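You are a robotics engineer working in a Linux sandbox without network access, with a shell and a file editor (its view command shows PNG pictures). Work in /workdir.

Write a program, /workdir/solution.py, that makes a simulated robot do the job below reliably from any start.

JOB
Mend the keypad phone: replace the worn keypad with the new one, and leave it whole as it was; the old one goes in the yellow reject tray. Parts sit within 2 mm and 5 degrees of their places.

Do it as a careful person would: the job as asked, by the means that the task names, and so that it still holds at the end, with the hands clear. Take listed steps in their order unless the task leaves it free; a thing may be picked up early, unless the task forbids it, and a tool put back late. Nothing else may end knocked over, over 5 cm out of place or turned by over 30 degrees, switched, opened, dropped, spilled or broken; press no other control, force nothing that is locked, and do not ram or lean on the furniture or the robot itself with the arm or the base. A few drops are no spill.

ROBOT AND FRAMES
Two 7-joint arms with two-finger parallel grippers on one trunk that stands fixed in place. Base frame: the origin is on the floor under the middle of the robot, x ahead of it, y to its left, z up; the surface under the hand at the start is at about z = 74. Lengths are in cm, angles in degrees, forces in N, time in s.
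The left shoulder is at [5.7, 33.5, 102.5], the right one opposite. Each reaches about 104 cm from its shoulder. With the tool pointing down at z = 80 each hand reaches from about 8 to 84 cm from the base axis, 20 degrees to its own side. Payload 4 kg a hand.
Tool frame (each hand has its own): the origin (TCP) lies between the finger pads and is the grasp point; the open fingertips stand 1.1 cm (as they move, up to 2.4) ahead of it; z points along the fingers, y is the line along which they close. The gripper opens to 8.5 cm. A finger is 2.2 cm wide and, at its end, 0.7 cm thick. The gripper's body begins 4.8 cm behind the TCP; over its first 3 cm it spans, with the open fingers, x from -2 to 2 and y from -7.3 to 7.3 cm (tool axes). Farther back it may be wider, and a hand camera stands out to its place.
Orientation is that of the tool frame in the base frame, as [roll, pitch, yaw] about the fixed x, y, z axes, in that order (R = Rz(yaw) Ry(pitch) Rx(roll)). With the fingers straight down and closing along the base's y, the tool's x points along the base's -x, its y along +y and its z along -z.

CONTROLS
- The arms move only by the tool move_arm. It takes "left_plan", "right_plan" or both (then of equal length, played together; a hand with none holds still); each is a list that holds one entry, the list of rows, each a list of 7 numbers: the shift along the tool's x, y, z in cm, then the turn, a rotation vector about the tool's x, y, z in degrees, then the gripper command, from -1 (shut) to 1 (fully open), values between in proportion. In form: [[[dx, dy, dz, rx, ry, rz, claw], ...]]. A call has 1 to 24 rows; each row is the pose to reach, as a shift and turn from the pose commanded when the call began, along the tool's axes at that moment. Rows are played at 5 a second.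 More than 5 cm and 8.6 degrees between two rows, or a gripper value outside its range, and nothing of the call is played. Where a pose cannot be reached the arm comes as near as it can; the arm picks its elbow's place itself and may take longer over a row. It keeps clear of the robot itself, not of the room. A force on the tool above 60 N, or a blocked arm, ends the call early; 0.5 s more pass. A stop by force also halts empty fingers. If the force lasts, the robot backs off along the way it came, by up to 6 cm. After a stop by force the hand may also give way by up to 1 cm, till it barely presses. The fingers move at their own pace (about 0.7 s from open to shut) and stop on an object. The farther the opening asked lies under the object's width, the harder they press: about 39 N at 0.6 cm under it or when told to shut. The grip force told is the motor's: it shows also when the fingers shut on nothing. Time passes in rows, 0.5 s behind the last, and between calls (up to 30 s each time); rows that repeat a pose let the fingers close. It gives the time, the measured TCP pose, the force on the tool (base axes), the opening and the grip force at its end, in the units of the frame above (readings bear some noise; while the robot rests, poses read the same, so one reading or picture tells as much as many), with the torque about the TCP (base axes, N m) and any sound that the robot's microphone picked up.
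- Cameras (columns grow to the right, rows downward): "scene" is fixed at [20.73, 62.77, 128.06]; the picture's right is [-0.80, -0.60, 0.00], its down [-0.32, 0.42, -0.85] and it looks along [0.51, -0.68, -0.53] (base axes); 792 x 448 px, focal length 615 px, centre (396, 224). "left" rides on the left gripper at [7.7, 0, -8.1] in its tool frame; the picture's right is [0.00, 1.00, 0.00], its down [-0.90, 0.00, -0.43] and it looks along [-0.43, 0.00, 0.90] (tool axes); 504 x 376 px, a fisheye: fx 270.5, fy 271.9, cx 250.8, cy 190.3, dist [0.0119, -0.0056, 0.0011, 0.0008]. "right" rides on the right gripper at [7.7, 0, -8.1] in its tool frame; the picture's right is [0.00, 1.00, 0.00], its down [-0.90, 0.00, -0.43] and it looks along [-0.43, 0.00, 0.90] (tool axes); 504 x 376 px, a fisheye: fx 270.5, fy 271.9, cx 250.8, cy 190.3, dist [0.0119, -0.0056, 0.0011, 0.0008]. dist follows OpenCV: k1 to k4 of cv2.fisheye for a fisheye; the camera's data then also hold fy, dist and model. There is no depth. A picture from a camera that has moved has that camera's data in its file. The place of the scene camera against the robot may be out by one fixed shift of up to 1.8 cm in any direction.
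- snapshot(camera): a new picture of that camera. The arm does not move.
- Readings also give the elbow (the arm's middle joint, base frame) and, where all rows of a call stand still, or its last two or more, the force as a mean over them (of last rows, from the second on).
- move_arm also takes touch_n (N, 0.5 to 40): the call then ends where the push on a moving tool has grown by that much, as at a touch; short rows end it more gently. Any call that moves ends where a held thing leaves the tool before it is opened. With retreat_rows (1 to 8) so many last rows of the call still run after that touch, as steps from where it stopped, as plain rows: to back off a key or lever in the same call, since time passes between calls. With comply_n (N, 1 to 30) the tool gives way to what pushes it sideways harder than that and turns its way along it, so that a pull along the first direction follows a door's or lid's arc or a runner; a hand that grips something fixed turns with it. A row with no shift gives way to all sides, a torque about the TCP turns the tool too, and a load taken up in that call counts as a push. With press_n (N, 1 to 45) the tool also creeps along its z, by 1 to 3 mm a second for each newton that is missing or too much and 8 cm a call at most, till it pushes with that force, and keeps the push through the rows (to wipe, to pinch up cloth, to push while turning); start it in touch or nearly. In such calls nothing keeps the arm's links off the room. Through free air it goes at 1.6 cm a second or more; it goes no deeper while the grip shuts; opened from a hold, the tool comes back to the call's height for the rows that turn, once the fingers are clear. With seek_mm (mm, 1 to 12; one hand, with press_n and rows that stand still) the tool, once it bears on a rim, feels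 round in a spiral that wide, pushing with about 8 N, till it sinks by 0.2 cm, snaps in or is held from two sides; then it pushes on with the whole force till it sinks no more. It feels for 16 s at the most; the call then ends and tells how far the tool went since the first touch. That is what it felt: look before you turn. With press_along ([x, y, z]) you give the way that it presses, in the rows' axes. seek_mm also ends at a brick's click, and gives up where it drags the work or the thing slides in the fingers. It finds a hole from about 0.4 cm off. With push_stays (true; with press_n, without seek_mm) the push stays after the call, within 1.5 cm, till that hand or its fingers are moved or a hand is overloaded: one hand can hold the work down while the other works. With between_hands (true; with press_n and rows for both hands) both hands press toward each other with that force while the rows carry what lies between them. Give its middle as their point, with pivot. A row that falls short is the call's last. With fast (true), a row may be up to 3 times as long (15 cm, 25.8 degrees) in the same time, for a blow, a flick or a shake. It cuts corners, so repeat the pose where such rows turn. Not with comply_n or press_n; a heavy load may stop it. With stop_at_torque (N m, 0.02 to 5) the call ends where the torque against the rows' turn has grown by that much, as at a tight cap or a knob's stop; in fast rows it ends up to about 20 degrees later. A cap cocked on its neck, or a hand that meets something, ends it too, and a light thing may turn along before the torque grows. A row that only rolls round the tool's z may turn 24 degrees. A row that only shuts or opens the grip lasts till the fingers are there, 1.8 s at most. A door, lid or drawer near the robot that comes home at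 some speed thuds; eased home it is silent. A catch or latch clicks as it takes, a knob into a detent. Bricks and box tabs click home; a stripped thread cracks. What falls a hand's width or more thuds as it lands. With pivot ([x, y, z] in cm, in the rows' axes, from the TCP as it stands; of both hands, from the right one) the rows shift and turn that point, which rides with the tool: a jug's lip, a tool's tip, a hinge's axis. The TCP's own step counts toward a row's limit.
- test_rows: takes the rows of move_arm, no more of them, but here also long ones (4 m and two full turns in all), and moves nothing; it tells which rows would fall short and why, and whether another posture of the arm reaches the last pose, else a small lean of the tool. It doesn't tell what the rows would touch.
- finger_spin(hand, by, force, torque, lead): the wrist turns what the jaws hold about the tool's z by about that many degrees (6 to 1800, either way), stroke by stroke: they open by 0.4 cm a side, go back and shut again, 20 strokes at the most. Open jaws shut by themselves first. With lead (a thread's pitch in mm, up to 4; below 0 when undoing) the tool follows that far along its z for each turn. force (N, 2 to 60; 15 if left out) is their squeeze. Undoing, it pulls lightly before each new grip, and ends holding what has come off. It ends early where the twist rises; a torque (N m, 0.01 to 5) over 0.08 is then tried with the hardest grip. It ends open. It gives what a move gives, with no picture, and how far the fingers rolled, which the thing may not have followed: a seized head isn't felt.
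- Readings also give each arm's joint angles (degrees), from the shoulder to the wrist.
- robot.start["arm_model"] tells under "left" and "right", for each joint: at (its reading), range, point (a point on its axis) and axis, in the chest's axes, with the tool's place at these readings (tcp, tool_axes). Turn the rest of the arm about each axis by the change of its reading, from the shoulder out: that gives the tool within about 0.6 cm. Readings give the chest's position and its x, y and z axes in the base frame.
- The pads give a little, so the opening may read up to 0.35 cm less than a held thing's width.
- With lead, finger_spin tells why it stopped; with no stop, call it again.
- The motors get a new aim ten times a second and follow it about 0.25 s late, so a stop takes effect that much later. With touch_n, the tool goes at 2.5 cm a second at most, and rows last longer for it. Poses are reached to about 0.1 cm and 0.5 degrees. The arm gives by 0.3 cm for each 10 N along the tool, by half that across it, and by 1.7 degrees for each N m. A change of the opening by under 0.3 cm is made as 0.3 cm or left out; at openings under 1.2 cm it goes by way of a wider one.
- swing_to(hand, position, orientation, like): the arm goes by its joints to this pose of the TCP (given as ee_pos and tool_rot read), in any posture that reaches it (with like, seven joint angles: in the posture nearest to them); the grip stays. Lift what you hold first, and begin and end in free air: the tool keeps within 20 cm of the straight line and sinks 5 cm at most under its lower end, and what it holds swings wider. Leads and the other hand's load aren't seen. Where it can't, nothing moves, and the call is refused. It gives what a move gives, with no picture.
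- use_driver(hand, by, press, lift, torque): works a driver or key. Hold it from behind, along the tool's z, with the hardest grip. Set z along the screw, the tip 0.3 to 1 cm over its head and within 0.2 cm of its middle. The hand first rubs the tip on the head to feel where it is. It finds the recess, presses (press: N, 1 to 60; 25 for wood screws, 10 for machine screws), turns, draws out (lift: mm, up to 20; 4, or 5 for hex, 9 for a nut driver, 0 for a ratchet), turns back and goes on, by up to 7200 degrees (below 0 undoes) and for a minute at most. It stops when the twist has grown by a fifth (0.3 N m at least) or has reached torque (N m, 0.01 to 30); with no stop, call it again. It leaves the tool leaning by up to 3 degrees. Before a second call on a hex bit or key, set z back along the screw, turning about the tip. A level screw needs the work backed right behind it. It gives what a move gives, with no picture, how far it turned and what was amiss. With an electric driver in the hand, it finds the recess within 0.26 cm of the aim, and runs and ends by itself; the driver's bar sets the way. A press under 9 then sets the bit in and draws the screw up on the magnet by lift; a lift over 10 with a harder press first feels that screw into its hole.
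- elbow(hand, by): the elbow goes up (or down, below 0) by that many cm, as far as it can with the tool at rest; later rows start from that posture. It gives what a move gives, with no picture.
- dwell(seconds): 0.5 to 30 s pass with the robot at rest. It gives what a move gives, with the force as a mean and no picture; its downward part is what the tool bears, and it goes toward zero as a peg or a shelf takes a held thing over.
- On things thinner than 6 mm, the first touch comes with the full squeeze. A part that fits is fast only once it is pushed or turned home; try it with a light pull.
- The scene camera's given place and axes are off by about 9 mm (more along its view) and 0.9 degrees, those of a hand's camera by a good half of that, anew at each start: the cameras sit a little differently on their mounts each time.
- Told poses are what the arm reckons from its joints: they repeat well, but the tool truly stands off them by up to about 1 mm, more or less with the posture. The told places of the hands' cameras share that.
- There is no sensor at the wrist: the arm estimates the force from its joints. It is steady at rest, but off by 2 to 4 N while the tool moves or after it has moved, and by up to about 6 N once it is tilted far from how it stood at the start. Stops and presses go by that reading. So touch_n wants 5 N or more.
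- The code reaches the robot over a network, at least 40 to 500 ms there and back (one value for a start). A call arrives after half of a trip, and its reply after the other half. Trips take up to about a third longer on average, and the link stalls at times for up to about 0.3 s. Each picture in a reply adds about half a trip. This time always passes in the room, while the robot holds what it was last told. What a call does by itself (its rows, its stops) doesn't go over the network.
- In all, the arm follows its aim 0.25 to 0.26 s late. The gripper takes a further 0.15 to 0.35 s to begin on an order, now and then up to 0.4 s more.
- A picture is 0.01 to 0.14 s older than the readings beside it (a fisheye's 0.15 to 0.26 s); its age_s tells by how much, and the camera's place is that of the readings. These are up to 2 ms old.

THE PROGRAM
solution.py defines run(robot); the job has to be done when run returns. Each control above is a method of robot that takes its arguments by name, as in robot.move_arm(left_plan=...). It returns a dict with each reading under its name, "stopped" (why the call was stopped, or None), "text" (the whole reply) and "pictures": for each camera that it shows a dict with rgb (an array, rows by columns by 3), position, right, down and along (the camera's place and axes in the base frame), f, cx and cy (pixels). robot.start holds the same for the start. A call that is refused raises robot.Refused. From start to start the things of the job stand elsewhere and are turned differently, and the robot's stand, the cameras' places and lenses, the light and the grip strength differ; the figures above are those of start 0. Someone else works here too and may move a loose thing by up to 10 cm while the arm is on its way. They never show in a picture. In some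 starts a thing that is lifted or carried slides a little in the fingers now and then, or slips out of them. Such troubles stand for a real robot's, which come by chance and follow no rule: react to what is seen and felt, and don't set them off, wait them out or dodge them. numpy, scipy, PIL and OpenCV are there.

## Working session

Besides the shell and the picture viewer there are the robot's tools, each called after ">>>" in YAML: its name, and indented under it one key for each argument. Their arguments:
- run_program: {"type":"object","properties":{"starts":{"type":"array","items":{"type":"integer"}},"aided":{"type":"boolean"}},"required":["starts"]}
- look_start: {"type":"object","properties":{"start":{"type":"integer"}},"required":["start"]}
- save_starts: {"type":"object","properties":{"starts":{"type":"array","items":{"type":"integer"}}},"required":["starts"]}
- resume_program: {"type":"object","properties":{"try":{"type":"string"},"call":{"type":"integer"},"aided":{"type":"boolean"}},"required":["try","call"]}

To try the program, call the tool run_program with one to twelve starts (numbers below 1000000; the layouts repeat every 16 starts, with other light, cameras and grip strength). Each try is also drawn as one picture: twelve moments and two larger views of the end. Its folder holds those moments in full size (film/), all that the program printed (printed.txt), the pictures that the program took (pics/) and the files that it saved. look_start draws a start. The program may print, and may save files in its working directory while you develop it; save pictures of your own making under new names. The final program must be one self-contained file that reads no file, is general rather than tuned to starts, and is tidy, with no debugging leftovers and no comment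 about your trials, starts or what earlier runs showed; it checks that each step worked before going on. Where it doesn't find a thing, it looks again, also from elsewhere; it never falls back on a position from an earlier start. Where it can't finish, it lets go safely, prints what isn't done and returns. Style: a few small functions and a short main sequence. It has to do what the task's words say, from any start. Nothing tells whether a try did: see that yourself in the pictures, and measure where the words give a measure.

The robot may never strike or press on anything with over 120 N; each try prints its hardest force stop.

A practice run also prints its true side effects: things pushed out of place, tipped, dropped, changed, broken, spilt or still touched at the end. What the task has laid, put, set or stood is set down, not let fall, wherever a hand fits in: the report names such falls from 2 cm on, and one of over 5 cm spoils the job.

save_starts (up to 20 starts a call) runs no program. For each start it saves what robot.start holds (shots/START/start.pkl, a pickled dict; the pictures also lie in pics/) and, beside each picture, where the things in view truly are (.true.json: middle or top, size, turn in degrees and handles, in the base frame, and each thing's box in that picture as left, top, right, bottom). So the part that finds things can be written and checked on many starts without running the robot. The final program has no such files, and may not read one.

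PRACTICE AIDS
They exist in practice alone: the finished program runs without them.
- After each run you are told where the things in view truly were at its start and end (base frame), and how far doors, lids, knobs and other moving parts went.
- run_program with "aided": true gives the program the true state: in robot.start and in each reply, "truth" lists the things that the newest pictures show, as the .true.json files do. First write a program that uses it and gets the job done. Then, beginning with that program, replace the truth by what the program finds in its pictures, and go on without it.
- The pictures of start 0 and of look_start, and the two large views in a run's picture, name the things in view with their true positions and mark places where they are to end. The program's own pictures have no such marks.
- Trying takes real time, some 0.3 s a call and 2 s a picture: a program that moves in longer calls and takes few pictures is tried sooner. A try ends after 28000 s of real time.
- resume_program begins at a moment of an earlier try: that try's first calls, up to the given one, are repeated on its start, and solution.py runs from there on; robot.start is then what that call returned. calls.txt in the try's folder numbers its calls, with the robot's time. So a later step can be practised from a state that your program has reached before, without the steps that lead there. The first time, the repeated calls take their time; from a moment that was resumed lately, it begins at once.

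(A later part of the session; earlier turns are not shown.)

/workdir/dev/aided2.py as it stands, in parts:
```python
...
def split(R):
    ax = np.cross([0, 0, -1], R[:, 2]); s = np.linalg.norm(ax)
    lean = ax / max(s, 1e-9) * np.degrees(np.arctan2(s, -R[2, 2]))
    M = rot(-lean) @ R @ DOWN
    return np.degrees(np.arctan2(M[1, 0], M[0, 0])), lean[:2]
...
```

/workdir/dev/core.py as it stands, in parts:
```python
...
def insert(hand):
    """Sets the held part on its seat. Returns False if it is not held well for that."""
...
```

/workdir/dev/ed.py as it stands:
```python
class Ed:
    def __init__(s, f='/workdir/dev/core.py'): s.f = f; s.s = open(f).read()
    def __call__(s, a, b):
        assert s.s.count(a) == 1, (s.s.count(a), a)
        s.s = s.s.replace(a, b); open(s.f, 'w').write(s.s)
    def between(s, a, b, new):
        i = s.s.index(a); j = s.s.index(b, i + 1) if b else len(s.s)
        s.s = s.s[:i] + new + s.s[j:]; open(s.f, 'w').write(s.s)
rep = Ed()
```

```bash
cd /workdir; grep "joints" runs/032*/log.txt runs/031*/log.txt runs/02[2-8]*/log.txt | sed 's/runs.//; s/.log.txt.*joints//' | tr -d '[]' | awk '$4 < 5 || $10 > 60 || $6 < 8 {print}' | cut -c1-150
```

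```text
032_start203 left  -65.9  -47.6  -99.9   11.    31.    46.9 -138.3 134.9  83.1  81.2  98.1  65.4  97.7 143.3
032_start215 left  -65.9  -42.4 -100.7    6.8   18.2   38.1 -140.1 136.2  81.8  80.5 103.5  57.3 100.6 142.3
032_start221 right  -65.9   33.5 -100.4    3.   -28.    33.9 -135.9  43.9  81.   27.6 107.3  46.4  97.5 142.8
031_start201 left  -65.9   21.  -100.4    5.4   10.    38.7 -140.3  32.2  79.8 -19.8 103.3  58.4  94.1 158.9
031_start203 left  -65.9  -47.6  -99.9    1.2   26.5   44.7 -137.9 134.9  83.6  81.2  98.1  66.   98.4 143.3
023_start12 left  -65.9  -46.1 -100.3    1.4   23.3   52.1 -145.  139.6  80.4  83.   98.2  56.5  95.9 143.1
023_start3 left  -65.7   27.8 -100.4    2.   -68.8   41.4 -147.4  34.1  77.   69.2 111.9  57.3  98.6 142.5
023_start7 left  -65.9   17.4 -100.4    5.2    8.9   52.2 -140.   32.2  76.9 -19.1  99.5  57.2  93.3 162.8
024_start34 right  -65.9   32.8 -100.4   33.5  -10.2  -29.2 -155.4  98.4  81.9  75.8 124.3 118.7  92.  142.8
024_start42 left  -66.    15.8 -100.4   23.   -17.1  -15.5 -148.9  76.9  77.1  55.  112.  114.4  95.3 146.9
025_start33 right  -65.8   43.4 -100.4    1.1  -29.5   42.7 -134.2  41.6  81.8  31.1  98.3  47.5  99.1 146.3
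025_start37 left  -66.    24.5 -100.6    5.8    9.7   36.6 -140.3  41.   76.7 -10.6 108.7  60.1 103.5 151.6
025_start39 left  -65.9   21.5 -100.1    7.8   12.1   32.8 -140.1  31.7  79.1 -19.9 103.6  58.6  94.1 158.5
025_start47 left  -65.9   19.4 -100.2    1.4    8.2   50.9 -135.3  28.6  80.4 -24.6  98.4  70.2  97.5 161.5
027_start49 right  -66.    25.  -100.4    1.1  -62.7   21.7 -134.5  57.7  84.6  64.5 107.5  46.4 108.  175.4
027_start50 right  -65.9   29.1 -100.5    1.1   -7.8   22.9 -139.5  39.5  82.5   3.5 123.8  53.9 113.5 153.7
027_start56 right  -66.    29.4 -100.2    1.1  -11.6   24.6 -134.7  35.   80.7   7.1 120.1  53.1 108.9 153. 
027_start58 left  -65.8   24.8 -100.6    2.1   14.3   52.4 -145.5  39.9  87.2 -26.6 107.3  56.9 109.5 152.8
027_start59 left  -66.    14.2 -100.3    1.2    9.    56.  -137.2  33.   85.3 -32.1 101.   56.8 109.2 149.1
```

```bash
cd /workdir/dev && cat > /tmp/p.py <<'EOF'
import sys; sys.path.insert(0, '/workdir/dev')
from ed import rep
rep('''            hand.hold[1, 3] = 0
''', '''            hand.hold[1, 3], hand.snapped = 0, False
''')
rep('''    snapped: whether the phone has been heard to snap shut
''', '''    snapped: whether the phone has been heard to snap shut since a part was last taken
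''')
EOF
python3 /tmp/p.py; awk 'length > 120 {print FILENAME": "FNR": "length}' core.py; grep -h "heard" ../runs/03[12]*/log.txt | sed 's/.*!! //' | sort | uniq -c; cp core.py ../solution.py; cp core.py core_v33.py; cd ..; python3 -B -c "import solution"; grep -n "truth\|open(\|start [0-9]\|trial\|debug" solution.py
```

```text
     24 ['heard: pop']
     24 ['heard: snap']
```

>>> run_program:
  starts: [300,301,302,303,304,305,306,307,308,309,310,311]
  aided: false

```text
start 300: the program ran to its end; ended at 516 s after 287 calls; force stops 0; side effects: none; picture: runs/033_start300/film.png
truly, at the start (base frame, cm): new keypad middle [64.5, 16.5, 75.7], turned -90.0 degrees; front shell middle [65.5, 1.5, 77.0], turned -90.0 degrees; back shell middle [65.5, 1.5, 77.6], turned -90.0 degrees; tray top [74.0, -17.5, 75.0], turned -90.0 degrees; phone vice middle [65.5, 0.3, 75.7], turned -90.0 degrees
truly, at the end (base frame, cm): front shell middle [65.5, 1.5, 77.0], turned -90.0 degrees; back shell middle [65.5, 1.5, 77.6], turned -90.0 degrees; worn keypad middle [74.2, -17.7, 75.4], turned -37.0 degrees; tray top [74.0, -17.5, 75.0], turned -90.0 degrees; yellow reject tray middle [74.0, -17.5, 75.7], turned -90.0 degrees; keypad leaflet middle [93.1, -4.5, 87.3], turned -86.0 degrees; phone vice middle [65.5, 0.3, 75.7], turned -90.0 degrees; green job board middle [68.5, 1.5, 74.6], turned -90.0 degrees
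Starting over: the fingers did not get hold of the circuit board.
Starting over: the battery slipped out.
The phone is mended.

start 301: the program ran to its end; ended at 594 s after 271 calls; force stops 0; side effects: none; picture: runs/033_start301/film.png
truly, at the start (base frame, cm): new keypad middle [69.5, 11.5, 75.7], turned -90.0 degrees; front shell middle [70.5, -3.5, 77.0], turned -90.0 degrees; back shell middle [70.5, -3.5, 77.6], turned -90.0 degrees; tray top [79.0, -22.5, 75.0], turned -90.0 degrees; phone vice middle [70.5, -4.7, 75.7], turned -90.0 degrees
truly, at the end (base frame, cm): new keypad middle [70.6, -0.6, 76.8], turned -90.0 degrees; front shell middle [70.5, -3.5, 77.0], turned -90.0 degrees; back shell middle [70.5, -3.5, 77.6], turned -90.0 degrees; worn keypad middle [79.2, -22.4, 75.4], turned 9.0 degrees; tray top [79.0, -22.5, 75.0], turned -90.0 degrees; yellow reject tray middle [79.0, -22.5, 75.7], turned -90.0 degrees; phone vice middle [70.5, -4.7, 75.7], turned -90.0 degrees; green job board middle [73.5, -3.5, 74.6], turned -90.0 degrees; keypad leaflet middle [98.3, 1.7, 87.3], turned -94.0 degrees; microfibre cloth middle [48.3, 61.2, 75.8], its own corners [[45.5, 64.6, 74.1], [41.1, 54.6, 74.1], [46.4, 54.8, 74.1], [59.2, 68.7, 74.1]], 35% lying open
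The phone is mended.

start 302: the program ran to its end; ended at 525 s after 245 calls; force stops 0; side effects: none; picture: runs/033_start302/film.png
truly, at the start (base frame, cm): new keypad middle [64.5, 16.5, 75.7], turned -90.0 degrees; front shell middle [65.5, 1.5, 77.0], turned -90.0 degrees; back shell middle [65.5, 1.5, 77.6], turned -90.0 degrees; tray top [74.0, -17.5, 75.0], turned -90.0 degrees; phone vice middle [65.5, 0.3, 75.7], turned -90.0 degrees; green job board middle [68.5, 1.5, 74.6], turned -90.0 degrees; yellow reject tray middle [74.0, -17.5, 75.7], turned -90.0 degrees
truly, at the end (base frame, cm): front shell middle [65.5, 1.5, 77.0], turned -90.0 degrees; back shell middle [65.5, 1.5, 77.6], turned -90.0 degrees; worn keypad middle [74.3, -17.6, 75.4], turned -37.0 degrees; tray top [74.0, -17.5, 75.0], turned -90.0 degrees; yellow reject tray middle [74.0, -17.5, 75.7], turned -90.0 degrees; keypad leaflet middle [92.9, -7.6, 87.3], turned -84.0 degrees; phone vice middle [65.5, 0.3, 75.7], turned -90.0 degrees; green job board middle [68.5, 1.5, 74.6], turned -90.0 degrees
Starting over: the battery slipped out.
The phone is mended.

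start 303: the program ran to its end; ended at 492 s after 268 calls; force stops 0; side effects: none; picture: runs/033_start303/film.png
truly, at the start (base frame, cm): new keypad middle [69.5, 26.5, 75.7], turned -90.0 degrees; front shell middle [70.5, 11.5, 77.0], turned -90.0 degrees; back shell middle [70.5, 11.5, 77.6], turned -90.0 degrees; tray top [79.0, -7.5, 75.0], turned -90.0 degrees; yellow reject tray middle [79.0, -7.5, 75.7], turned -90.0 degrees; phone vice middle [70.5, 10.3, 75.7], turned -90.0 degrees; green job board middle [73.5, 11.5, 74.6], turned -90.0 degrees
truly, at the end (base frame, cm): front shell middle [70.5, 11.5, 77.0], turned -90.0 degrees; back shell middle [70.5, 11.5, 77.6], turned -90.0 degrees; worn keypad middle [79.1, -7.5, 75.4], turned -30.0 degrees; tray top [79.0, -7.5, 75.0], turned -90.0 degrees; yellow reject tray middle [79.0, -7.5, 75.7], turned -90.0 degrees; phone vice middle [70.5, 10.3, 75.7], turned -90.0 degrees; green job board middle [73.5, 11.5, 74.6], turned -90.0 degrees; keypad leaflet middle [96.9, 17.2, 87.3], turned -88.0 degrees
Starting over: the worn keypad slipped out.
The phone is mended.

start 304: the program ran to its end; ended at 681 s after 360 calls; force stops 0; side effects: none; picture: runs/033_start304/film.png
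truly, at the start (base frame, cm): new keypad middle [59.5, 26.5, 75.7], turned -90.0 degrees; front shell middle [60.5, 11.5, 77.0], turned -90.0 degrees; back shell middle [60.5, 11.5, 77.6], turned -90.0 degrees; tray top [69.0, -7.5, 75.0], turned -90.0 degrees; phone vice middle [60.5, 10.3, 75.7], turned -90.0 degrees; yellow reject tray middle [69.0, -7.5, 75.7], turned -90.0 degrees; green job board middle [63.5, 11.5, 74.6], turned -90.0 degrees
truly, at the end (base frame, cm): front shell middle [60.6, 11.5, 77.0], turned -90.0 degrees; back shell middle [60.6, 11.5, 77.6], turned -90.0 degrees; worn keypad middle [69.1, -7.6, 75.4], turned -33.0 degrees; tray top [69.0, -7.5, 75.0], turned -90.0 degrees; yellow reject tray middle [69.0, -7.5, 75.7], turned -90.0 degrees; phone vice middle [60.6, 10.3, 75.7], turned -90.0 degrees; green job board middle [63.5, 11.5, 74.6], turned -90.0 degrees; keypad leaflet middle [87.7, 13.2, 87.3], turned -88.0 degrees
Starting over: the fingers did not get hold of the circuit board.
Starting over: the battery slipped out.
Starting over: the battery slipped out.
The phone is mended.

start 305: the program ran to its end; ended at 588 s after 293 calls; force stops 0; side effects: none; picture: runs/033_start305/film.png
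truly, at the start (base frame, cm): new keypad middle [69.5, 11.5, 75.7], turned -90.0 degrees; front shell middle [70.5, -3.5, 77.0], turned -90.0 degrees; back shell middle [70.5, -3.5, 77.6], turned -90.0 degrees; tray top [79.0, -22.5, 75.0], turned -90.0 degrees; phone vice middle [70.5, -4.7, 75.7], turned -90.0 degrees; yellow reject tray middle [79.0, -22.5, 75.7], turned -90.0 degrees; green job board middle [73.5, -3.5, 74.6], turned -90.0 degrees
truly, at the end (base frame, cm): new keypad middle [70.6, -0.5, 76.8], turned -90.0 degrees; front shell middle [70.5, -3.4, 77.0], turned -90.0 degrees; back shell middle [70.5, -3.4, 77.6], turned -90.0 degrees; worn keypad middle [79.8, -22.3, 75.4], turned -81.0 degrees; tray top [79.0, -22.5, 75.0], turned -90.0 degrees; yellow reject tray middle [79.0, -22.5, 75.7], turned -90.0 degrees; phone vice middle [70.5, -4.6, 75.7], turned -90.0 degrees; green job board middle [73.5, -3.5, 74.6], turned -90.0 degrees; keypad leaflet middle [95.9, 0.1, 87.3], turned -90.0 degrees; microfibre cloth middle [48.3, 61.2, 75.8], its own corners [[45.5, 64.6, 74.1], [41.1, 54.6, 74.1], [46.4, 54.8, 74.1], [59.2, 68.7, 74.1]], 35% lying open
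Starting over: the worn keypad slipped out.
The phone is mended.

start 306: the program ran to its end; ended at 443 s after 258 calls; force stops 0; side effects: none; picture: runs/033_start306/film.png
truly, at the start (base frame, cm): new keypad middle [59.5, 11.5, 75.7], turned -90.0 degrees; front shell middle [60.5, -3.5, 77.0], turned -90.0 degrees; back shell middle [60.5, -3.5, 77.6], turned -90.0 degrees; tray top [69.0, -22.5, 75.0], turned -90.0 degrees; yellow reject tray middle [69.0, -22.5, 75.7], turned -90.0 degrees; phone vice middle [60.5, -4.7, 75.7], turned -90.0 degrees; green job board middle [63.5, -3.5, 74.6], turned -90.0 degrees
truly, at the end (base frame, cm): new keypad middle [60.5, -0.6, 76.8], turned -90.0 degrees; front shell middle [60.5, -3.5, 77.0], turned -90.0 degrees; back shell middle [60.5, -3.5, 77.6], turned -90.0 degrees; worn keypad middle [69.1, -22.5, 75.4], turned 10.0 degrees; tray top [69.0, -22.5, 75.0], turned -90.0 degrees; yellow reject tray middle [69.0, -22.5, 75.7], turned -90.0 degrees; phone vice middle [60.5, -4.7, 75.7], turned -90.0 degrees; green job board middle [63.5, -3.5, 74.6], turned -90.0 degrees; keypad leaflet middle [88.7, -2.3, 87.3], turned -89.0 degrees; microfibre cloth middle [38.3, 61.2, 75.8], its own corners [[35.5, 64.6, 74.1], [31.1, 54.6, 74.1], [36.4, 54.7, 74.1], [49.2, 68.7, 74.1]], 35% lying open
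The phone is mended.

start 307: the program ran to its end; ended at 467 s after 250 calls; force stops 0; side effects: none; picture: runs/033_start307/film.png
truly, at the start (base frame, cm): new keypad middle [59.5, 26.5, 75.7], turned -90.0 degrees; front shell middle [60.5, 11.5, 77.0], turned -90.0 degrees; back shell middle [60.5, 11.5, 77.6], turned -90.0 degrees; tray top [69.0, -7.5, 75.0], turned -90.0 degrees; yellow reject tray middle [69.0, -7.5, 75.7], turned -90.0 degrees; phone vice middle [60.5, 10.3, 75.7], turned -90.0 degrees; green job board middle [63.5, 11.5, 74.6], turned -90.0 degrees
truly, at the end (base frame, cm): front shell middle [60.5, 11.5, 77.0], turned -90.0 degrees; back shell middle [60.5, 11.5, 77.6], turned -90.0 degrees; worn keypad middle [69.1, -7.6, 75.4], turned -32.0 degrees; tray top [69.0, -7.5, 75.0], turned -90.0 degrees; yellow reject tray middle [69.0, -7.5, 75.7], turned -90.0 degrees; phone vice middle [60.5, 10.3, 75.7], turned -90.0 degrees; green job board middle [63.5, 11.5, 74.6], turned -90.0 degrees; keypad leaflet middle [88.4, 12.9, 87.3], turned -91.0 degrees
The phone is mended.

start 308: the program ran to its end; ended at 534 s after 255 calls; force stops 0; side effects: none; picture: runs/033_start308/film.png
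truly, at the start (base frame, cm): new keypad middle [59.5, 11.5, 75.7], turned -90.0 degrees; front shell middle [60.5, -3.5, 77.0], turned -90.0 degrees; back shell middle [60.5, -3.5, 77.6], turned -90.0 degrees; tray top [69.0, -22.5, 75.0], turned -90.0 degrees; yellow reject tray middle [69.0, -22.5, 75.7], turned -90.0 degrees; phone vice middle [60.5, -4.7, 75.7], turned -90.0 degrees; green job board middle [63.5, -3.5, 74.6], turned -90.0 degrees; keypad leaflet middle [87.1, -7.2, 87.3], turned -92.0 degrees
truly, at the end (base frame, cm): new keypad middle [60.5, -0.6, 76.8], turned -90.0 degrees; front shell middle [60.5, -3.5, 77.0], turned -90.0 degrees; back shell middle [60.5, -3.5, 77.6], turned -90.0 degrees; worn keypad middle [69.3, -22.5, 75.4], turned 10.0 degrees; tray top [69.0, -22.5, 75.0], turned -90.0 degrees; yellow reject tray middle [69.0, -22.5, 75.7], turned -90.0 degrees; keypad leaflet middle [87.1, -7.2, 87.3], turned -92.0 degrees; phone vice middle [60.5, -4.7, 75.7], turned -90.0 degrees; green job board middle [63.5, -3.5, 74.6], turned -90.0 degrees; microfibre cloth middle [38.3, 61.2, 75.8], its own corners [[35.5, 64.6, 74.1], [31.1, 54.6, 74.1], [36.4, 54.7, 74.1], [49.2, 68.7, 74.1]], 35% lying open
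The phone is mended.

start 309: the program ran to its end; ended at 475 s after 253 calls; force stops 0; side effects: none; picture: runs/033_start309/film.png
truly, at the start (base frame, cm): new keypad middle [59.5, 21.5, 75.7], turned -90.0 degrees; front shell middle [60.5, 6.5, 77.0], turned -90.0 degrees; back shell middle [60.5, 6.5, 77.6], turned -90.0 degrees; tray top [69.0, -12.5, 75.0], turned -90.0 degrees; yellow reject tray middle [69.0, -12.5, 75.7], turned -90.0 degrees; phone vice middle [60.5, 5.3, 75.7], turned -90.0 degrees; green job board middle [63.5, 6.5, 74.6], turned -90.0 degrees
truly, at the end (base frame, cm): front shell middle [60.5, 6.5, 77.0], turned -90.0 degrees; back shell middle [60.5, 6.5, 77.6], turned -90.0 degrees; worn keypad middle [69.3, -12.6, 75.4], turned -36.0 degrees; tray top [69.0, -12.5, 75.0], turned -90.0 degrees; yellow reject tray middle [69.0, -12.5, 75.7], turned -90.0 degrees; phone vice middle [60.5, 5.3, 75.7], turned -90.0 degrees; green job board middle [63.5, 6.5, 74.6], turned -90.0 degrees; keypad leaflet middle [87.5, 13.6, 87.3], turned -86.0 degrees
The phone is mended.

start 310: the program ran to its end; ended at 442 s after 250 calls; force stops 0; side effects: none; picture: runs/033_start310/film.png
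truly, at the start (base frame, cm): new keypad middle [59.5, 6.5, 75.7], turned -90.0 degrees; front shell middle [60.5, -8.5, 77.0], turned -90.0 degrees; back shell middle [60.5, -8.5, 77.6], turned -90.0 degrees; tray top [69.0, -27.5, 75.0], turned -90.0 degrees; yellow reject tray middle [69.0, -27.5, 75.7], turned -90.0 degrees; phone vice middle [60.5, -9.7, 75.7], turned -90.0 degrees; green job board middle [63.5, -8.5, 74.6], turned -90.0 degrees
truly, at the end (base frame, cm): new keypad middle [60.5, -5.6, 76.8], turned -90.0 degrees; front shell middle [60.5, -8.5, 77.0], turned -90.0 degrees; back shell middle [60.5, -8.5, 77.6], turned -90.0 degrees; worn keypad middle [69.1, -27.4, 75.4], turned 5.0 degrees; tray top [69.0, -27.5, 75.0], turned -90.0 degrees; yellow reject tray middle [69.0, -27.5, 75.7], turned -90.0 degrees; keypad leaflet middle [87.4, -17.3, 87.3], turned -92.0 degrees; phone vice middle [60.5, -9.7, 75.7], turned -90.0 degrees; green job board middle [63.5, -8.5, 74.6], turned -90.0 degrees; microfibre cloth middle [38.3, 56.2, 75.8], its own corners [[35.5, 59.6, 74.1], [31.1, 49.6, 74.1], [36.4, 49.7, 74.1], [49.2, 63.7, 74.1]], 35% lying open
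Starting over: the battery slipped out.
The phone is mended.

start 311: the program ran to its end; ended at 456 s after 248 calls; force stops 0; side effects: none; picture: runs/033_start311/film.png
truly, at the start (base frame, cm): new keypad middle [64.5, 21.5, 75.7], turned -90.0 degrees; front shell middle [65.5, 6.5, 77.0], turned -90.0 degrees; back shell middle [65.5, 6.5, 77.6], turned -90.0 degrees; tray top [74.0, -12.5, 75.0], turned -90.0 degrees; yellow reject tray middle [74.0, -12.5, 75.7], turned -90.0 degrees; phone vice middle [65.5, 5.3, 75.7], turned -90.0 degrees; green job board middle [68.5, 6.5, 74.6], turned -90.0 degrees; keypad leaflet middle [92.9, 0.3, 87.3], turned -95.0 degrees
truly, at the end (base frame, cm): front shell middle [65.5, 6.5, 77.0], turned -90.0 degrees; back shell middle [65.5, 6.5, 77.6], turned -90.0 degrees; worn keypad middle [74.2, -12.7, 75.4], turned -34.0 degrees; tray top [74.0, -12.5, 75.0], turned -90.0 degrees; yellow reject tray middle [74.0, -12.5, 75.7], turned -90.0 degrees; keypad leaflet middle [92.9, 0.3, 87.3], turned -95.0 degrees; phone vice middle [65.5, 5.3, 75.7], turned -90.0 degrees; green job board middle [68.5, 6.5, 74.6], turned -90.0 degrees
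The phone is mended.
```

```bash
cd /workdir/dev; cat > fin.py <<'EOF'
import sys, glob, cv2, numpy as np
# per run: new keypad seated, open phone before closing, closed phone, tray
cols = []
for d in sorted(glob.glob(f'/workdir/runs/{sys.argv[1]}*')):
    P = [p for p in sorted(glob.glob(d + '/pics/*.png')) if 'scene' not in p]
    I = [cv2.imread(p) for p in P]
    def white(im):
        c = im[222:262, 228:276].astype(int); return ((c.min(2) > 125) & (c.max(2) - c.min(2) < 45)).mean() * (im[150:180, 235:270, 1].mean() < 1.15 * im[150:180, 235:270, 2].mean()) * (im[190:205, 244:256, 0].mean() < .7 * im[190:205, 244:256, 2].mean())
    ks = [i for i in range(26, len(I) - 12) if white(I[i]) > .6]
    k = ks[-1] if ks else len(I) - 17
    col = np.vstack([I[i][40:320, 170:335] for i in (k, -7, -4)] + [I[-1][110:300, 170:335]])
    cv2.putText(col, d.split('start')[-1], (3, 16), 0, .6, (0, 255, 255), 2); cols.append(col)
cv2.imwrite('/workdir/v/fin.png', np.hstack(cols))
EOF
python3 fin.py 033
```

```text
(no output)
```

View /workdir/v/fin.png

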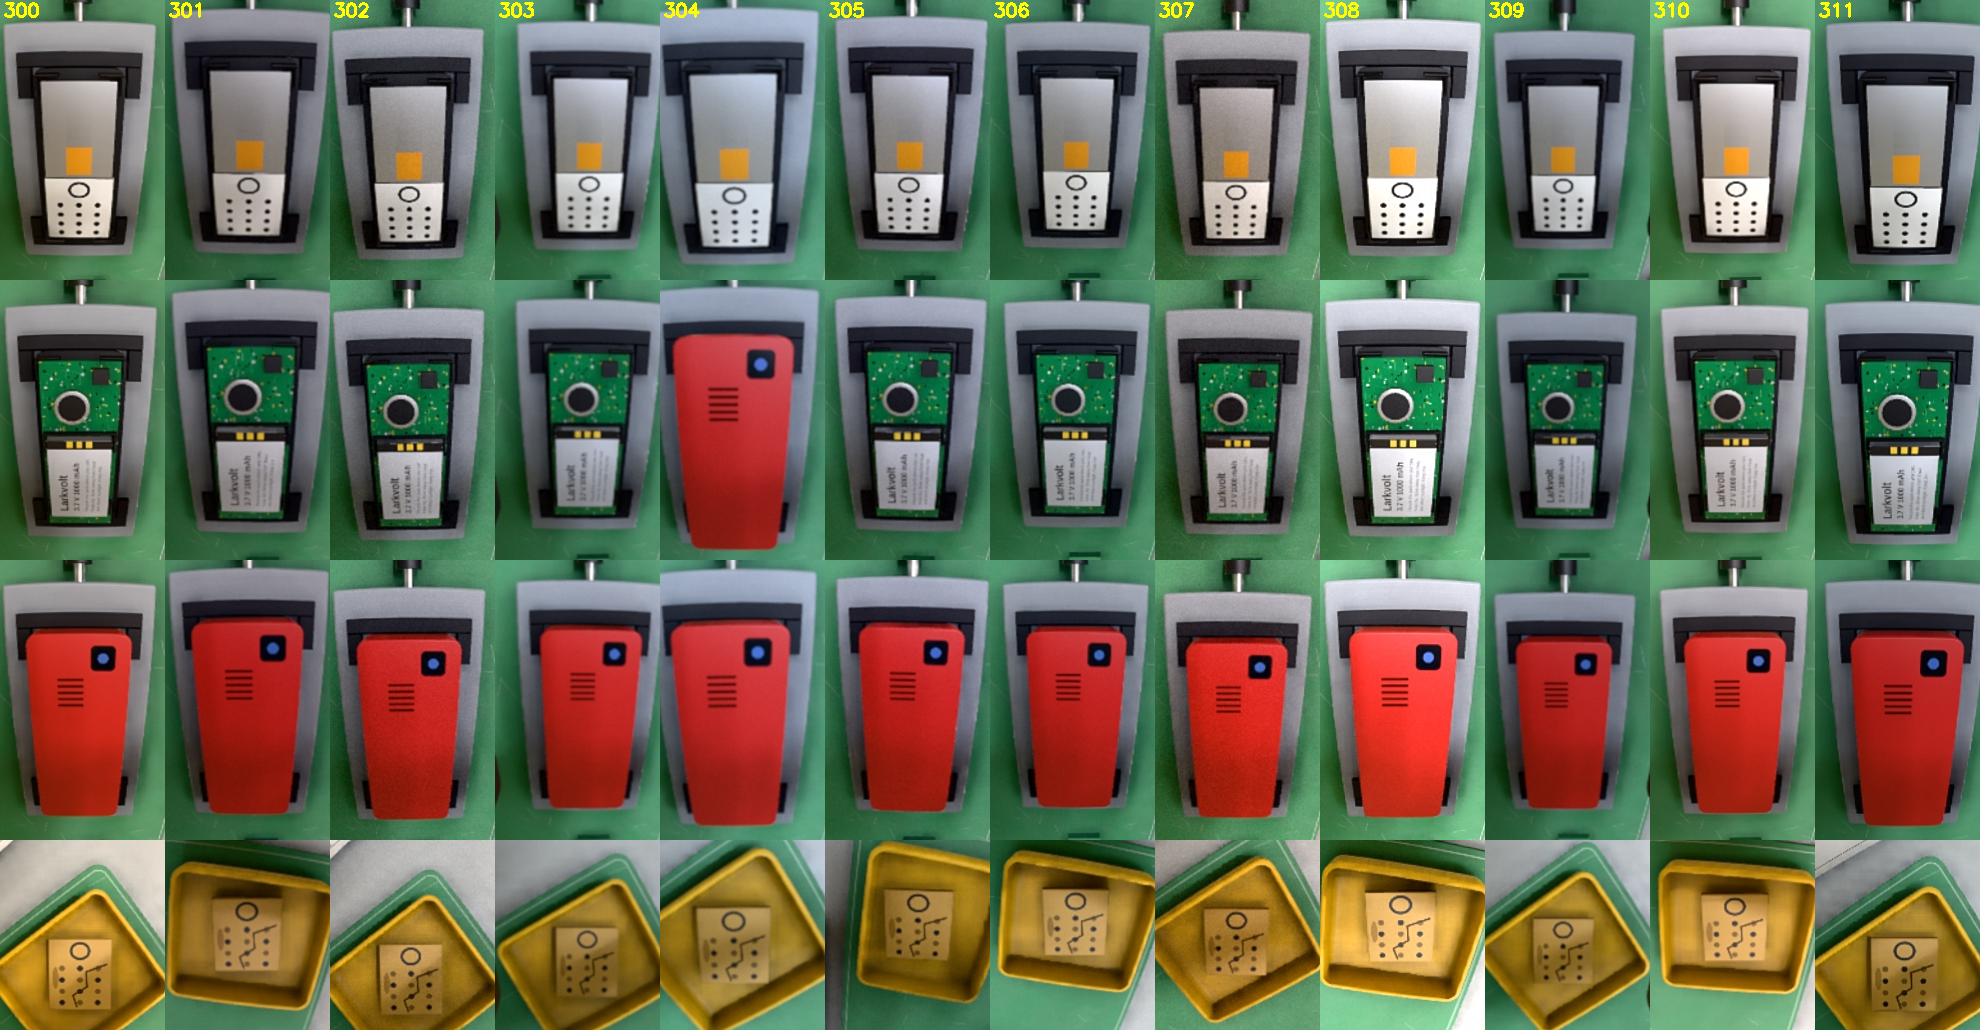

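```bash
cd /workdir/dev; cat > /tmp/m.py <<'EOF'
import glob, cv2, numpy as np
P = [p for p in sorted(glob.glob('/workdir/runs/033_start304/pics/*.png')) if 'scene' not in p][-33:]
I = []
for p in P:
    im = cv2.resize(cv2.imread(p)[20:356, 130:380], None, fx=.7, fy=.7, interpolation=cv2.INTER_AREA); cv2.putText(im, p.split('/')[-1][:3], (3, 16), 0, .55, (0, 255, 255), 2); I.append(im)
cv2.imwrite('/workdir/v/m304.png', np.vstack([np.hstack(I[i:i + 11]) for i in (0, 11, 22)]))
EOF
python3 /tmp/m.py
```

```text
(no output)
```

View /workdir/v/m304.png

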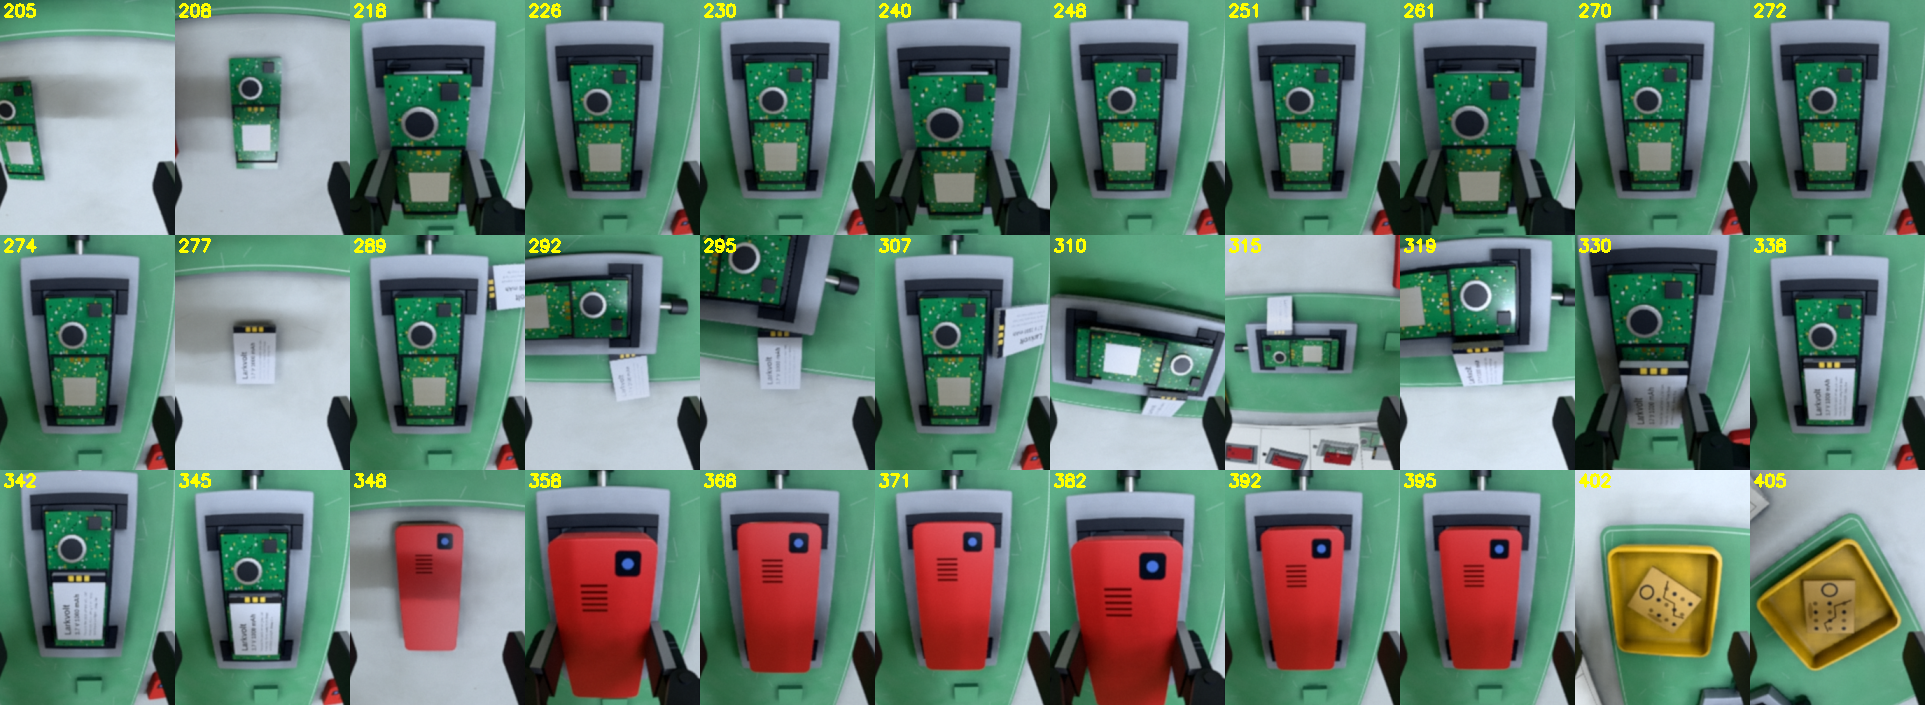

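>>> run_program:
  starts: [4000,4001,4002,4003,4004,4005,4006,4007,4012,4013,4014,4015]
  aided: false

```text
start 4000: the program ran to its end; ended at 441 s after 266 calls; force stops 0; side effects: none; picture: runs/034_start4000/film.png
truly, at the start (base frame, cm): new keypad middle [59.5, 26.5, 75.7], turned -90.0 degrees; front shell middle [60.5, 11.5, 77.0], turned -90.0 degrees; back shell middle [60.5, 11.5, 77.6], turned -90.0 degrees; tray top [69.0, -7.5, 75.0], turned -90.0 degrees; phone vice middle [60.5, 10.3, 75.7], turned -90.0 degrees; yellow reject tray middle [69.0, -7.5, 75.7], turned -90.0 degrees; green job board middle [63.5, 11.5, 74.6], turned -90.0 degrees
truly, at the end (base frame, cm): front shell middle [60.5, 11.5, 77.0], turned -90.0 degrees; back shell middle [60.5, 11.5, 77.6], turned -90.0 degrees; worn keypad middle [69.3, -7.6, 75.4], turned -33.0 degrees; tray top [69.0, -7.5, 75.0], turned -90.0 degrees; yellow reject tray middle [69.0, -7.5, 75.7], turned -90.0 degrees; phone vice middle [60.5, 10.3, 75.7], turned -90.0 degrees; green job board middle [63.5, 11.5, 74.6], turned -90.0 degrees; keypad leaflet middle [87.7, 13.2, 87.3], turned -88.0 degrees
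Starting over: the fingers did not get hold of the circuit board.
The phone is mended.

start 4001: the program ran to its end; ended at 531 s after 290 calls; force stops 0; side effects: none; picture: runs/034_start4001/film.png
truly, at the start (base frame, cm): new keypad middle [69.5, 11.5, 75.7], turned -90.0 degrees; front shell middle [70.5, -3.5, 77.0], turned -90.0 degrees; back shell middle [70.5, -3.5, 77.6], turned -90.0 degrees; tray top [79.0, -22.5, 75.0], turned -90.0 degrees; phone vice middle [70.5, -4.7, 75.7], turned -90.0 degrees; green job board middle [73.5, -3.5, 74.6], turned -90.0 degrees; yellow reject tray middle [79.0, -22.5, 75.7], turned -90.0 degrees
truly, at the end (base frame, cm): new keypad middle [70.5, -0.6, 76.8], turned -90.0 degrees; front shell middle [70.5, -3.5, 77.0], turned -90.0 degrees; back shell middle [70.5, -3.5, 77.6], turned -90.0 degrees; worn keypad middle [79.1, -22.4, 75.4], turned 9.0 degrees; tray top [79.0, -22.5, 75.0], turned -90.0 degrees; yellow reject tray middle [79.0, -22.5, 75.7], turned -90.0 degrees; phone vice middle [70.5, -4.7, 75.7], turned -90.0 degrees; green job board middle [73.5, -3.5, 74.6], turned -90.0 degrees; keypad leaflet middle [95.9, 0.1, 87.3], turned -90.0 degrees; microfibre cloth middle [48.3, 61.2, 75.8], its own corners [[45.5, 64.6, 74.1], [41.1, 54.6, 74.1], [46.4, 54.8, 74.1], [59.2, 68.7, 74.1]], 35% lying open
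Starting over: the fingers did not get hold of the circuit board.
The phone is mended.

start 4002: the program ran to its end; ended at 705 s after 345 calls; force stops 0; side effects: none; picture: runs/034_start4002/film.png
truly, at the start (base frame, cm): new keypad middle [59.5, 11.5, 75.7], turned -90.0 degrees; front shell middle [60.5, -3.5, 77.0], turned -90.0 degrees; back shell middle [60.5, -3.5, 77.6], turned -90.0 degrees; tray top [69.0, -22.5, 75.0], turned -90.0 degrees; phone vice middle [60.5, -4.7, 75.7], turned -90.0 degrees; green job board middle [63.5, -3.5, 74.6], turned -90.0 degrees; yellow reject tray middle [69.0, -22.5, 75.7], turned -90.0 degrees
truly, at the end (base frame, cm): new keypad middle [60.6, -0.6, 76.8], turned -90.0 degrees; front shell middle [60.5, -3.5, 77.0], turned -90.0 degrees; back shell middle [60.5, -3.5, 77.6], turned -90.0 degrees; worn keypad middle [69.4, -22.5, 75.4], turned 10.0 degrees; tray top [69.0, -22.5, 75.0], turned -90.0 degrees; yellow reject tray middle [69.0, -22.5, 75.7], turned -90.0 degrees; phone vice middle [60.5, -4.7, 75.7], turned -90.0 degrees; green job board middle [63.5, -3.5, 74.6], turned -90.0 degrees; keypad leaflet middle [88.7, -2.3, 87.3], turned -89.0 degrees; microfibre cloth middle [38.3, 61.2, 75.8], its own corners [[35.5, 64.6, 74.1], [31.1, 54.6, 74.1], [36.4, 54.7, 74.1], [49.2, 68.7, 74.1]], 35% lying open
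Starting over: the fingers did not get hold of the back shell.
The phone is mended.

start 4003: the program ran to its end; ended at 415 s after 249 calls; force stops 0; side effects: none; picture: runs/034_start4003/film.png
truly, at the start (base frame, cm): new keypad middle [59.5, 26.5, 75.7], turned -90.0 degrees; front shell middle [60.5, 11.5, 77.0], turned -90.0 degrees; back shell middle [60.5, 11.5, 77.6], turned -90.0 degrees; tray top [69.0, -7.5, 75.0], turned -90.0 degrees; phone vice middle [60.5, 10.3, 75.7], turned -90.0 degrees; green job board middle [63.5, 11.5, 74.6], turned -90.0 degrees; yellow reject tray middle [69.0, -7.5, 75.7], turned -90.0 degrees; keypad leaflet middle [88.4, 13.0, 87.3], turned -91.0 degrees
truly, at the end (base frame, cm): front shell middle [60.5, 11.5, 77.0], turned -90.0 degrees; back shell middle [60.5, 11.5, 77.6], turned -90.0 degrees; worn keypad middle [69.2, -7.5, 75.4], turned -33.0 degrees; tray top [69.0, -7.5, 75.0], turned -90.0 degrees; yellow reject tray middle [69.0, -7.5, 75.7], turned -90.0 degrees; phone vice middle [60.5, 10.3, 75.7], turned -90.0 degrees; green job board middle [63.5, 11.5, 74.6], turned -90.0 degrees; keypad leaflet middle [88.4, 13.0, 87.3], turned -91.0 degrees
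The phone is mended.

start 4004: the program ran to its end; ended at 489 s after 264 calls; force stops 0; side effects: none; picture: runs/034_start4004/film.png
truly, at the start (base frame, cm): new keypad middle [59.5, 11.5, 75.7], turned -90.0 degrees; front shell middle [60.5, -3.5, 77.0], turned -90.0 degrees; back shell middle [60.5, -3.5, 77.6], turned -90.0 degrees; tray top [69.0, -22.5, 75.0], turned -90.0 degrees; yellow reject tray middle [69.0, -22.5, 75.7], turned -90.0 degrees; phone vice middle [60.5, -4.7, 75.7], turned -90.0 degrees; green job board middle [63.5, -3.5, 74.6], turned -90.0 degrees; keypad leaflet middle [87.1, -7.2, 87.3], turned -92.0 degrees
truly, at the end (base frame, cm): new keypad middle [60.6, -0.6, 76.8], turned -90.0 degrees; front shell middle [60.5, -3.5, 77.0], turned -90.0 degrees; back shell middle [60.5, -3.5, 77.6], turned -90.0 degrees; worn keypad middle [69.4, -22.4, 75.4], turned 10.0 degrees; tray top [69.0, -22.5, 75.0], turned -90.0 degrees; yellow reject tray middle [69.0, -22.5, 75.7], turned -90.0 degrees; keypad leaflet middle [87.1, -7.2, 87.3], turned -92.0 degrees; phone vice middle [60.5, -4.7, 75.7], turned -90.0 degrees; green job board middle [63.5, -3.5, 74.6], turned -90.0 degrees
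Starting over: the fingers did not get hold of the circuit board.
The phone is mended.

start 4005: the program ran to its end; ended at 477 s after 246 calls; force stops 0; side effects: none; picture: runs/034_start4005/film.png
truly, at the start (base frame, cm): new keypad middle [59.5, 21.5, 75.7], turned -90.0 degrees; front shell middle [60.5, 6.5, 77.0], turned -90.0 degrees; back shell middle [60.5, 6.5, 77.6], turned -90.0 degrees; tray top [69.0, -12.5, 75.0], turned -90.0 degrees; phone vice middle [60.5, 5.3, 75.7], turned -90.0 degrees; green job board middle [63.5, 6.5, 74.6], turned -90.0 degrees; yellow reject tray middle [69.0, -12.5, 75.7], turned -90.0 degrees
truly, at the end (base frame, cm): front shell middle [60.5, 6.5, 77.0], turned -90.0 degrees; back shell middle [60.5, 6.5, 77.6], turned -90.0 degrees; worn keypad middle [69.1, -12.6, 75.4], turned -36.0 degrees; tray top [69.0, -12.5, 75.0], turned -90.0 degrees; yellow reject tray middle [69.0, -12.5, 75.7], turned -90.0 degrees; phone vice middle [60.5, 5.3, 75.7], turned -90.0 degrees; green job board middle [63.5, 6.5, 74.6], turned -90.0 degrees; keypad leaflet middle [87.5, 13.6, 87.3], turned -86.0 degrees
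The phone is mended.

start 4006: the program ran to its end; ended at 504 s after 251 calls; force stops 0; side effects: none; picture: runs/034_start4006/film.png
truly, at the start (base frame, cm): new keypad middle [59.5, 6.5, 75.7], turned -90.0 degrees; front shell middle [60.5, -8.5, 77.0], turned -90.0 degrees; back shell middle [60.5, -8.5, 77.6], turned -90.0 degrees; tray top [69.0, -27.5, 75.0], turned -90.0 degrees; phone vice middle [60.5, -9.7, 75.7], turned -90.0 degrees; green job board middle [63.5, -8.5, 74.6], turned -90.0 degrees; yellow reject tray middle [69.0, -27.5, 75.7], turned -90.0 degrees
truly, at the end (base frame, cm): new keypad middle [60.5, -5.6, 76.8], turned -90.0 degrees; front shell middle [60.5, -8.5, 77.0], turned -90.0 degrees; back shell middle [60.5, -8.5, 77.6], turned -90.0 degrees; worn keypad middle [69.2, -27.5, 75.4], turned 5.0 degrees; tray top [69.0, -27.5, 75.0], turned -90.0 degrees; yellow reject tray middle [69.0, -27.5, 75.7], turned -90.0 degrees; keypad leaflet middle [87.4, -17.4, 87.3], turned -92.0 degrees; phone vice middle [60.5, -9.7, 75.7], turned -90.0 degrees; green job board middle [63.5, -8.5, 74.6], turned -90.0 degrees; microfibre cloth middle [38.4, 56.1, 75.8], its own corners [[35.5, 59.6, 74.1], [31.1, 49.6, 74.1], [36.4, 49.7, 74.1], [49.2, 63.7, 74.1]], 35% lying open
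The phone is mended.

start 4007: the program ran to its end; ended at 538 s after 282 calls; force stops 0; side effects: none; picture: runs/034_start4007/film.png
truly, at the start (base frame, cm): new keypad middle [64.5, 21.5, 75.7], turned -90.0 degrees; front shell middle [65.5, 6.5, 77.0], turned -90.0 degrees; back shell middle [65.5, 6.5, 77.6], turned -90.0 degrees; tray top [74.0, -12.5, 75.0], turned -90.0 degrees; yellow reject tray middle [74.0, -12.5, 75.7], turned -90.0 degrees; phone vice middle [65.5, 5.3, 75.7], turned -90.0 degrees; green job board middle [68.5, 6.5, 74.6], turned -90.0 degrees
truly, at the end (base frame, cm): front shell middle [65.5, 6.5, 77.0], turned -90.0 degrees; back shell middle [65.5, 6.5, 77.6], turned -90.0 degrees; worn keypad middle [74.2, -12.6, 75.4], turned -34.0 degrees; tray top [74.0, -12.5, 75.0], turned -90.0 degrees; yellow reject tray middle [74.0, -12.5, 75.7], turned -90.0 degrees; keypad leaflet middle [92.9, 0.3, 87.3], turned -95.0 degrees; phone vice middle [65.5, 5.3, 75.7], turned -90.0 degrees; green job board middle [68.5, 6.5, 74.6], turned -90.0 degrees
Starting over: the worn keypad slipped out.
Starting over: the circuit board slipped out.
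The phone is mended.

start 4012: the program ran to its end; ended at 522 s after 280 calls; force stops 0; side effects: none; picture: runs/034_start4012/film.png
truly, at the start (base frame, cm): new keypad middle [64.5, 16.5, 75.7], turned -90.0 degrees; front shell middle [65.5, 1.5, 77.0], turned -90.0 degrees; back shell middle [65.5, 1.5, 77.6], turned -90.0 degrees; tray top [74.0, -17.5, 75.0], turned -90.0 degrees; phone vice middle [65.5, 0.3, 75.7], turned -90.0 degrees; yellow reject tray middle [74.0, -17.5, 75.7], turned -90.0 degrees
truly, at the end (base frame, cm): front shell middle [65.5, 1.5, 77.0], turned -90.0 degrees; back shell middle [65.5, 1.5, 77.6], turned -90.0 degrees; worn keypad middle [74.3, -17.7, 75.4], turned -37.0 degrees; tray top [74.0, -17.5, 75.0], turned -90.0 degrees; yellow reject tray middle [74.0, -17.5, 75.7], turned -90.0 degrees; keypad leaflet middle [93.1, -4.5, 87.3], turned -86.0 degrees; phone vice middle [65.5, 0.3, 75.7], turned -90.0 degrees; green job board middle [68.5, 1.5, 74.6], turned -90.0 degrees
Starting over: the worn keypad slipped out.
Starting over: the circuit board slipped out.
The phone is mended.

start 4013: the program ran to its end; ended at 626 s after 313 calls; force stops 0; side effects: none; picture: runs/034_start4013/film.png
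truly, at the start (base frame, cm): new keypad middle [69.5, 11.5, 75.7], turned -90.0 degrees; front shell middle [70.5, -3.5, 77.0], turned -90.0 degrees; back shell middle [70.5, -3.5, 77.6], turned -90.0 degrees; tray top [79.0, -22.5, 75.0], turned -90.0 degrees; phone vice middle [70.5, -4.7, 75.7], turned -90.0 degrees
truly, at the end (base frame, cm): new keypad middle [70.5, -0.6, 76.8], turned -90.0 degrees; front shell middle [70.5, -3.5, 77.0], turned -90.0 degrees; back shell middle [70.5, -3.5, 77.6], turned -90.0 degrees; worn keypad middle [79.5, -22.5, 75.4], turned 9.0 degrees; tray top [79.0, -22.5, 75.0], turned -90.0 degrees; yellow reject tray middle [79.0, -22.5, 75.7], turned -90.0 degrees; phone vice middle [70.5, -4.7, 75.7], turned -90.0 degrees; green job board middle [73.5, -3.5, 74.6], turned -90.0 degrees; keypad leaflet middle [98.3, 1.7, 87.3], turned -94.0 degrees; microfibre cloth middle [48.4, 61.1, 75.8], its own corners [[45.5, 64.6, 74.1], [41.1, 54.6, 74.1], [46.4, 54.7, 74.1], [59.2, 68.7, 74.1]], 35% lying open
Starting over: the circuit board slipped out.
The phone is mended.

start 4014: the program ran to its end; ended at 413 s after 248 calls; force stops 0; side effects: none; picture: runs/034_start4014/film.png
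truly, at the start (base frame, cm): new keypad middle [64.5, 16.5, 75.7], turned -90.0 degrees; front shell middle [65.5, 1.5, 77.0], turned -90.0 degrees; back shell middle [65.5, 1.5, 77.6], turned -90.0 degrees; tray top [74.0, -17.5, 75.0], turned -90.0 degrees; phone vice middle [65.5, 0.3, 75.7], turned -90.0 degrees; yellow reject tray middle [74.0, -17.5, 75.7], turned -90.0 degrees; green job board middle [68.5, 1.5, 74.6], turned -90.0 degrees; keypad leaflet middle [92.9, -7.7, 87.3], turned -84.0 degrees
truly, at the end (base frame, cm): front shell middle [65.5, 1.5, 77.0], turned -90.0 degrees; back shell middle [65.5, 1.5, 77.6], turned -90.0 degrees; worn keypad middle [74.3, -17.7, 75.4], turned -37.0 degrees; tray top [74.0, -17.5, 75.0], turned -90.0 degrees; yellow reject tray middle [74.0, -17.5, 75.7], turned -90.0 degrees; keypad leaflet middle [92.9, -7.7, 87.3], turned -84.0 degrees; phone vice middle [65.5, 0.3, 75.7], turned -90.0 degrees; green job board middle [68.5, 1.5, 74.6], turned -90.0 degrees
The phone is mended.

start 4015: the program ran to its end; ended at 424 s after 257 calls; force stops 0; side effects: none; picture: runs/034_start4015/film.png
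truly, at the start (base frame, cm): new keypad middle [69.5, 26.5, 75.7], turned -90.0 degrees; front shell middle [70.5, 11.5, 77.0], turned -90.0 degrees; back shell middle [70.5, 11.5, 77.6], turned -90.0 degrees; tray top [79.0, -7.5, 75.0], turned -90.0 degrees; phone vice middle [70.5, 10.3, 75.7], turned -90.0 degrees; green job board middle [73.5, 11.5, 74.6], turned -90.0 degrees
truly, at the end (base frame, cm): front shell middle [70.5, 11.5, 77.0], turned -90.0 degrees; back shell middle [70.5, 11.5, 77.6], turned -90.0 degrees; worn keypad middle [79.2, -7.6, 75.4], turned -29.0 degrees; tray top [79.0, -7.5, 75.0], turned -90.0 degrees; yellow reject tray middle [79.0, -7.5, 75.7], turned -90.0 degrees; phone vice middle [70.5, 10.3, 75.7], turned -90.0 degrees; green job board middle [73.5, 11.5, 74.6], turned -90.0 degrees; keypad leaflet middle [96.9, 17.2, 87.3], turned -88.0 degrees
Starting over: the new keypad slipped out.
Starting over: the circuit board slipped out.
The phone is mended.
```

```bash
cd /workdir/dev; python3 fin.py 034; cat > /tmp/m.py <<'EOF'
import glob, cv2, numpy as np, sys
P = [p for p in sorted(glob.glob(f'/workdir/runs/{sys.argv[1]}/pics/*.png')) if 'scene' not in p][-52:]
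I = []
for p in P:
    im = cv2.resize(cv2.imread(p)[20:356, 130:380], None, fx=.55, fy=.55, interpolation=cv2.INTER_AREA); cv2.putText(im, p.split('/')[-1][:3], (3, 16), 0, .55, (0, 255, 255), 2); I.append(im)
cv2.imwrite('/workdir/v/m.png', np.vstack([np.hstack(I[i:i + 13]) for i in (0, 13, 26, 39)]))
EOF
python3 /tmp/m.py 034_start4002; python3 -c "
import cv2; im=cv2.imread('/workdir/v/fin.png'); cv2.imwrite('/workdir/v/fin.png', cv2.resize(im,None,fx=.7,fy=.7,interpolation=cv2.INTER_AREA))"
```

```text
(no output)
```

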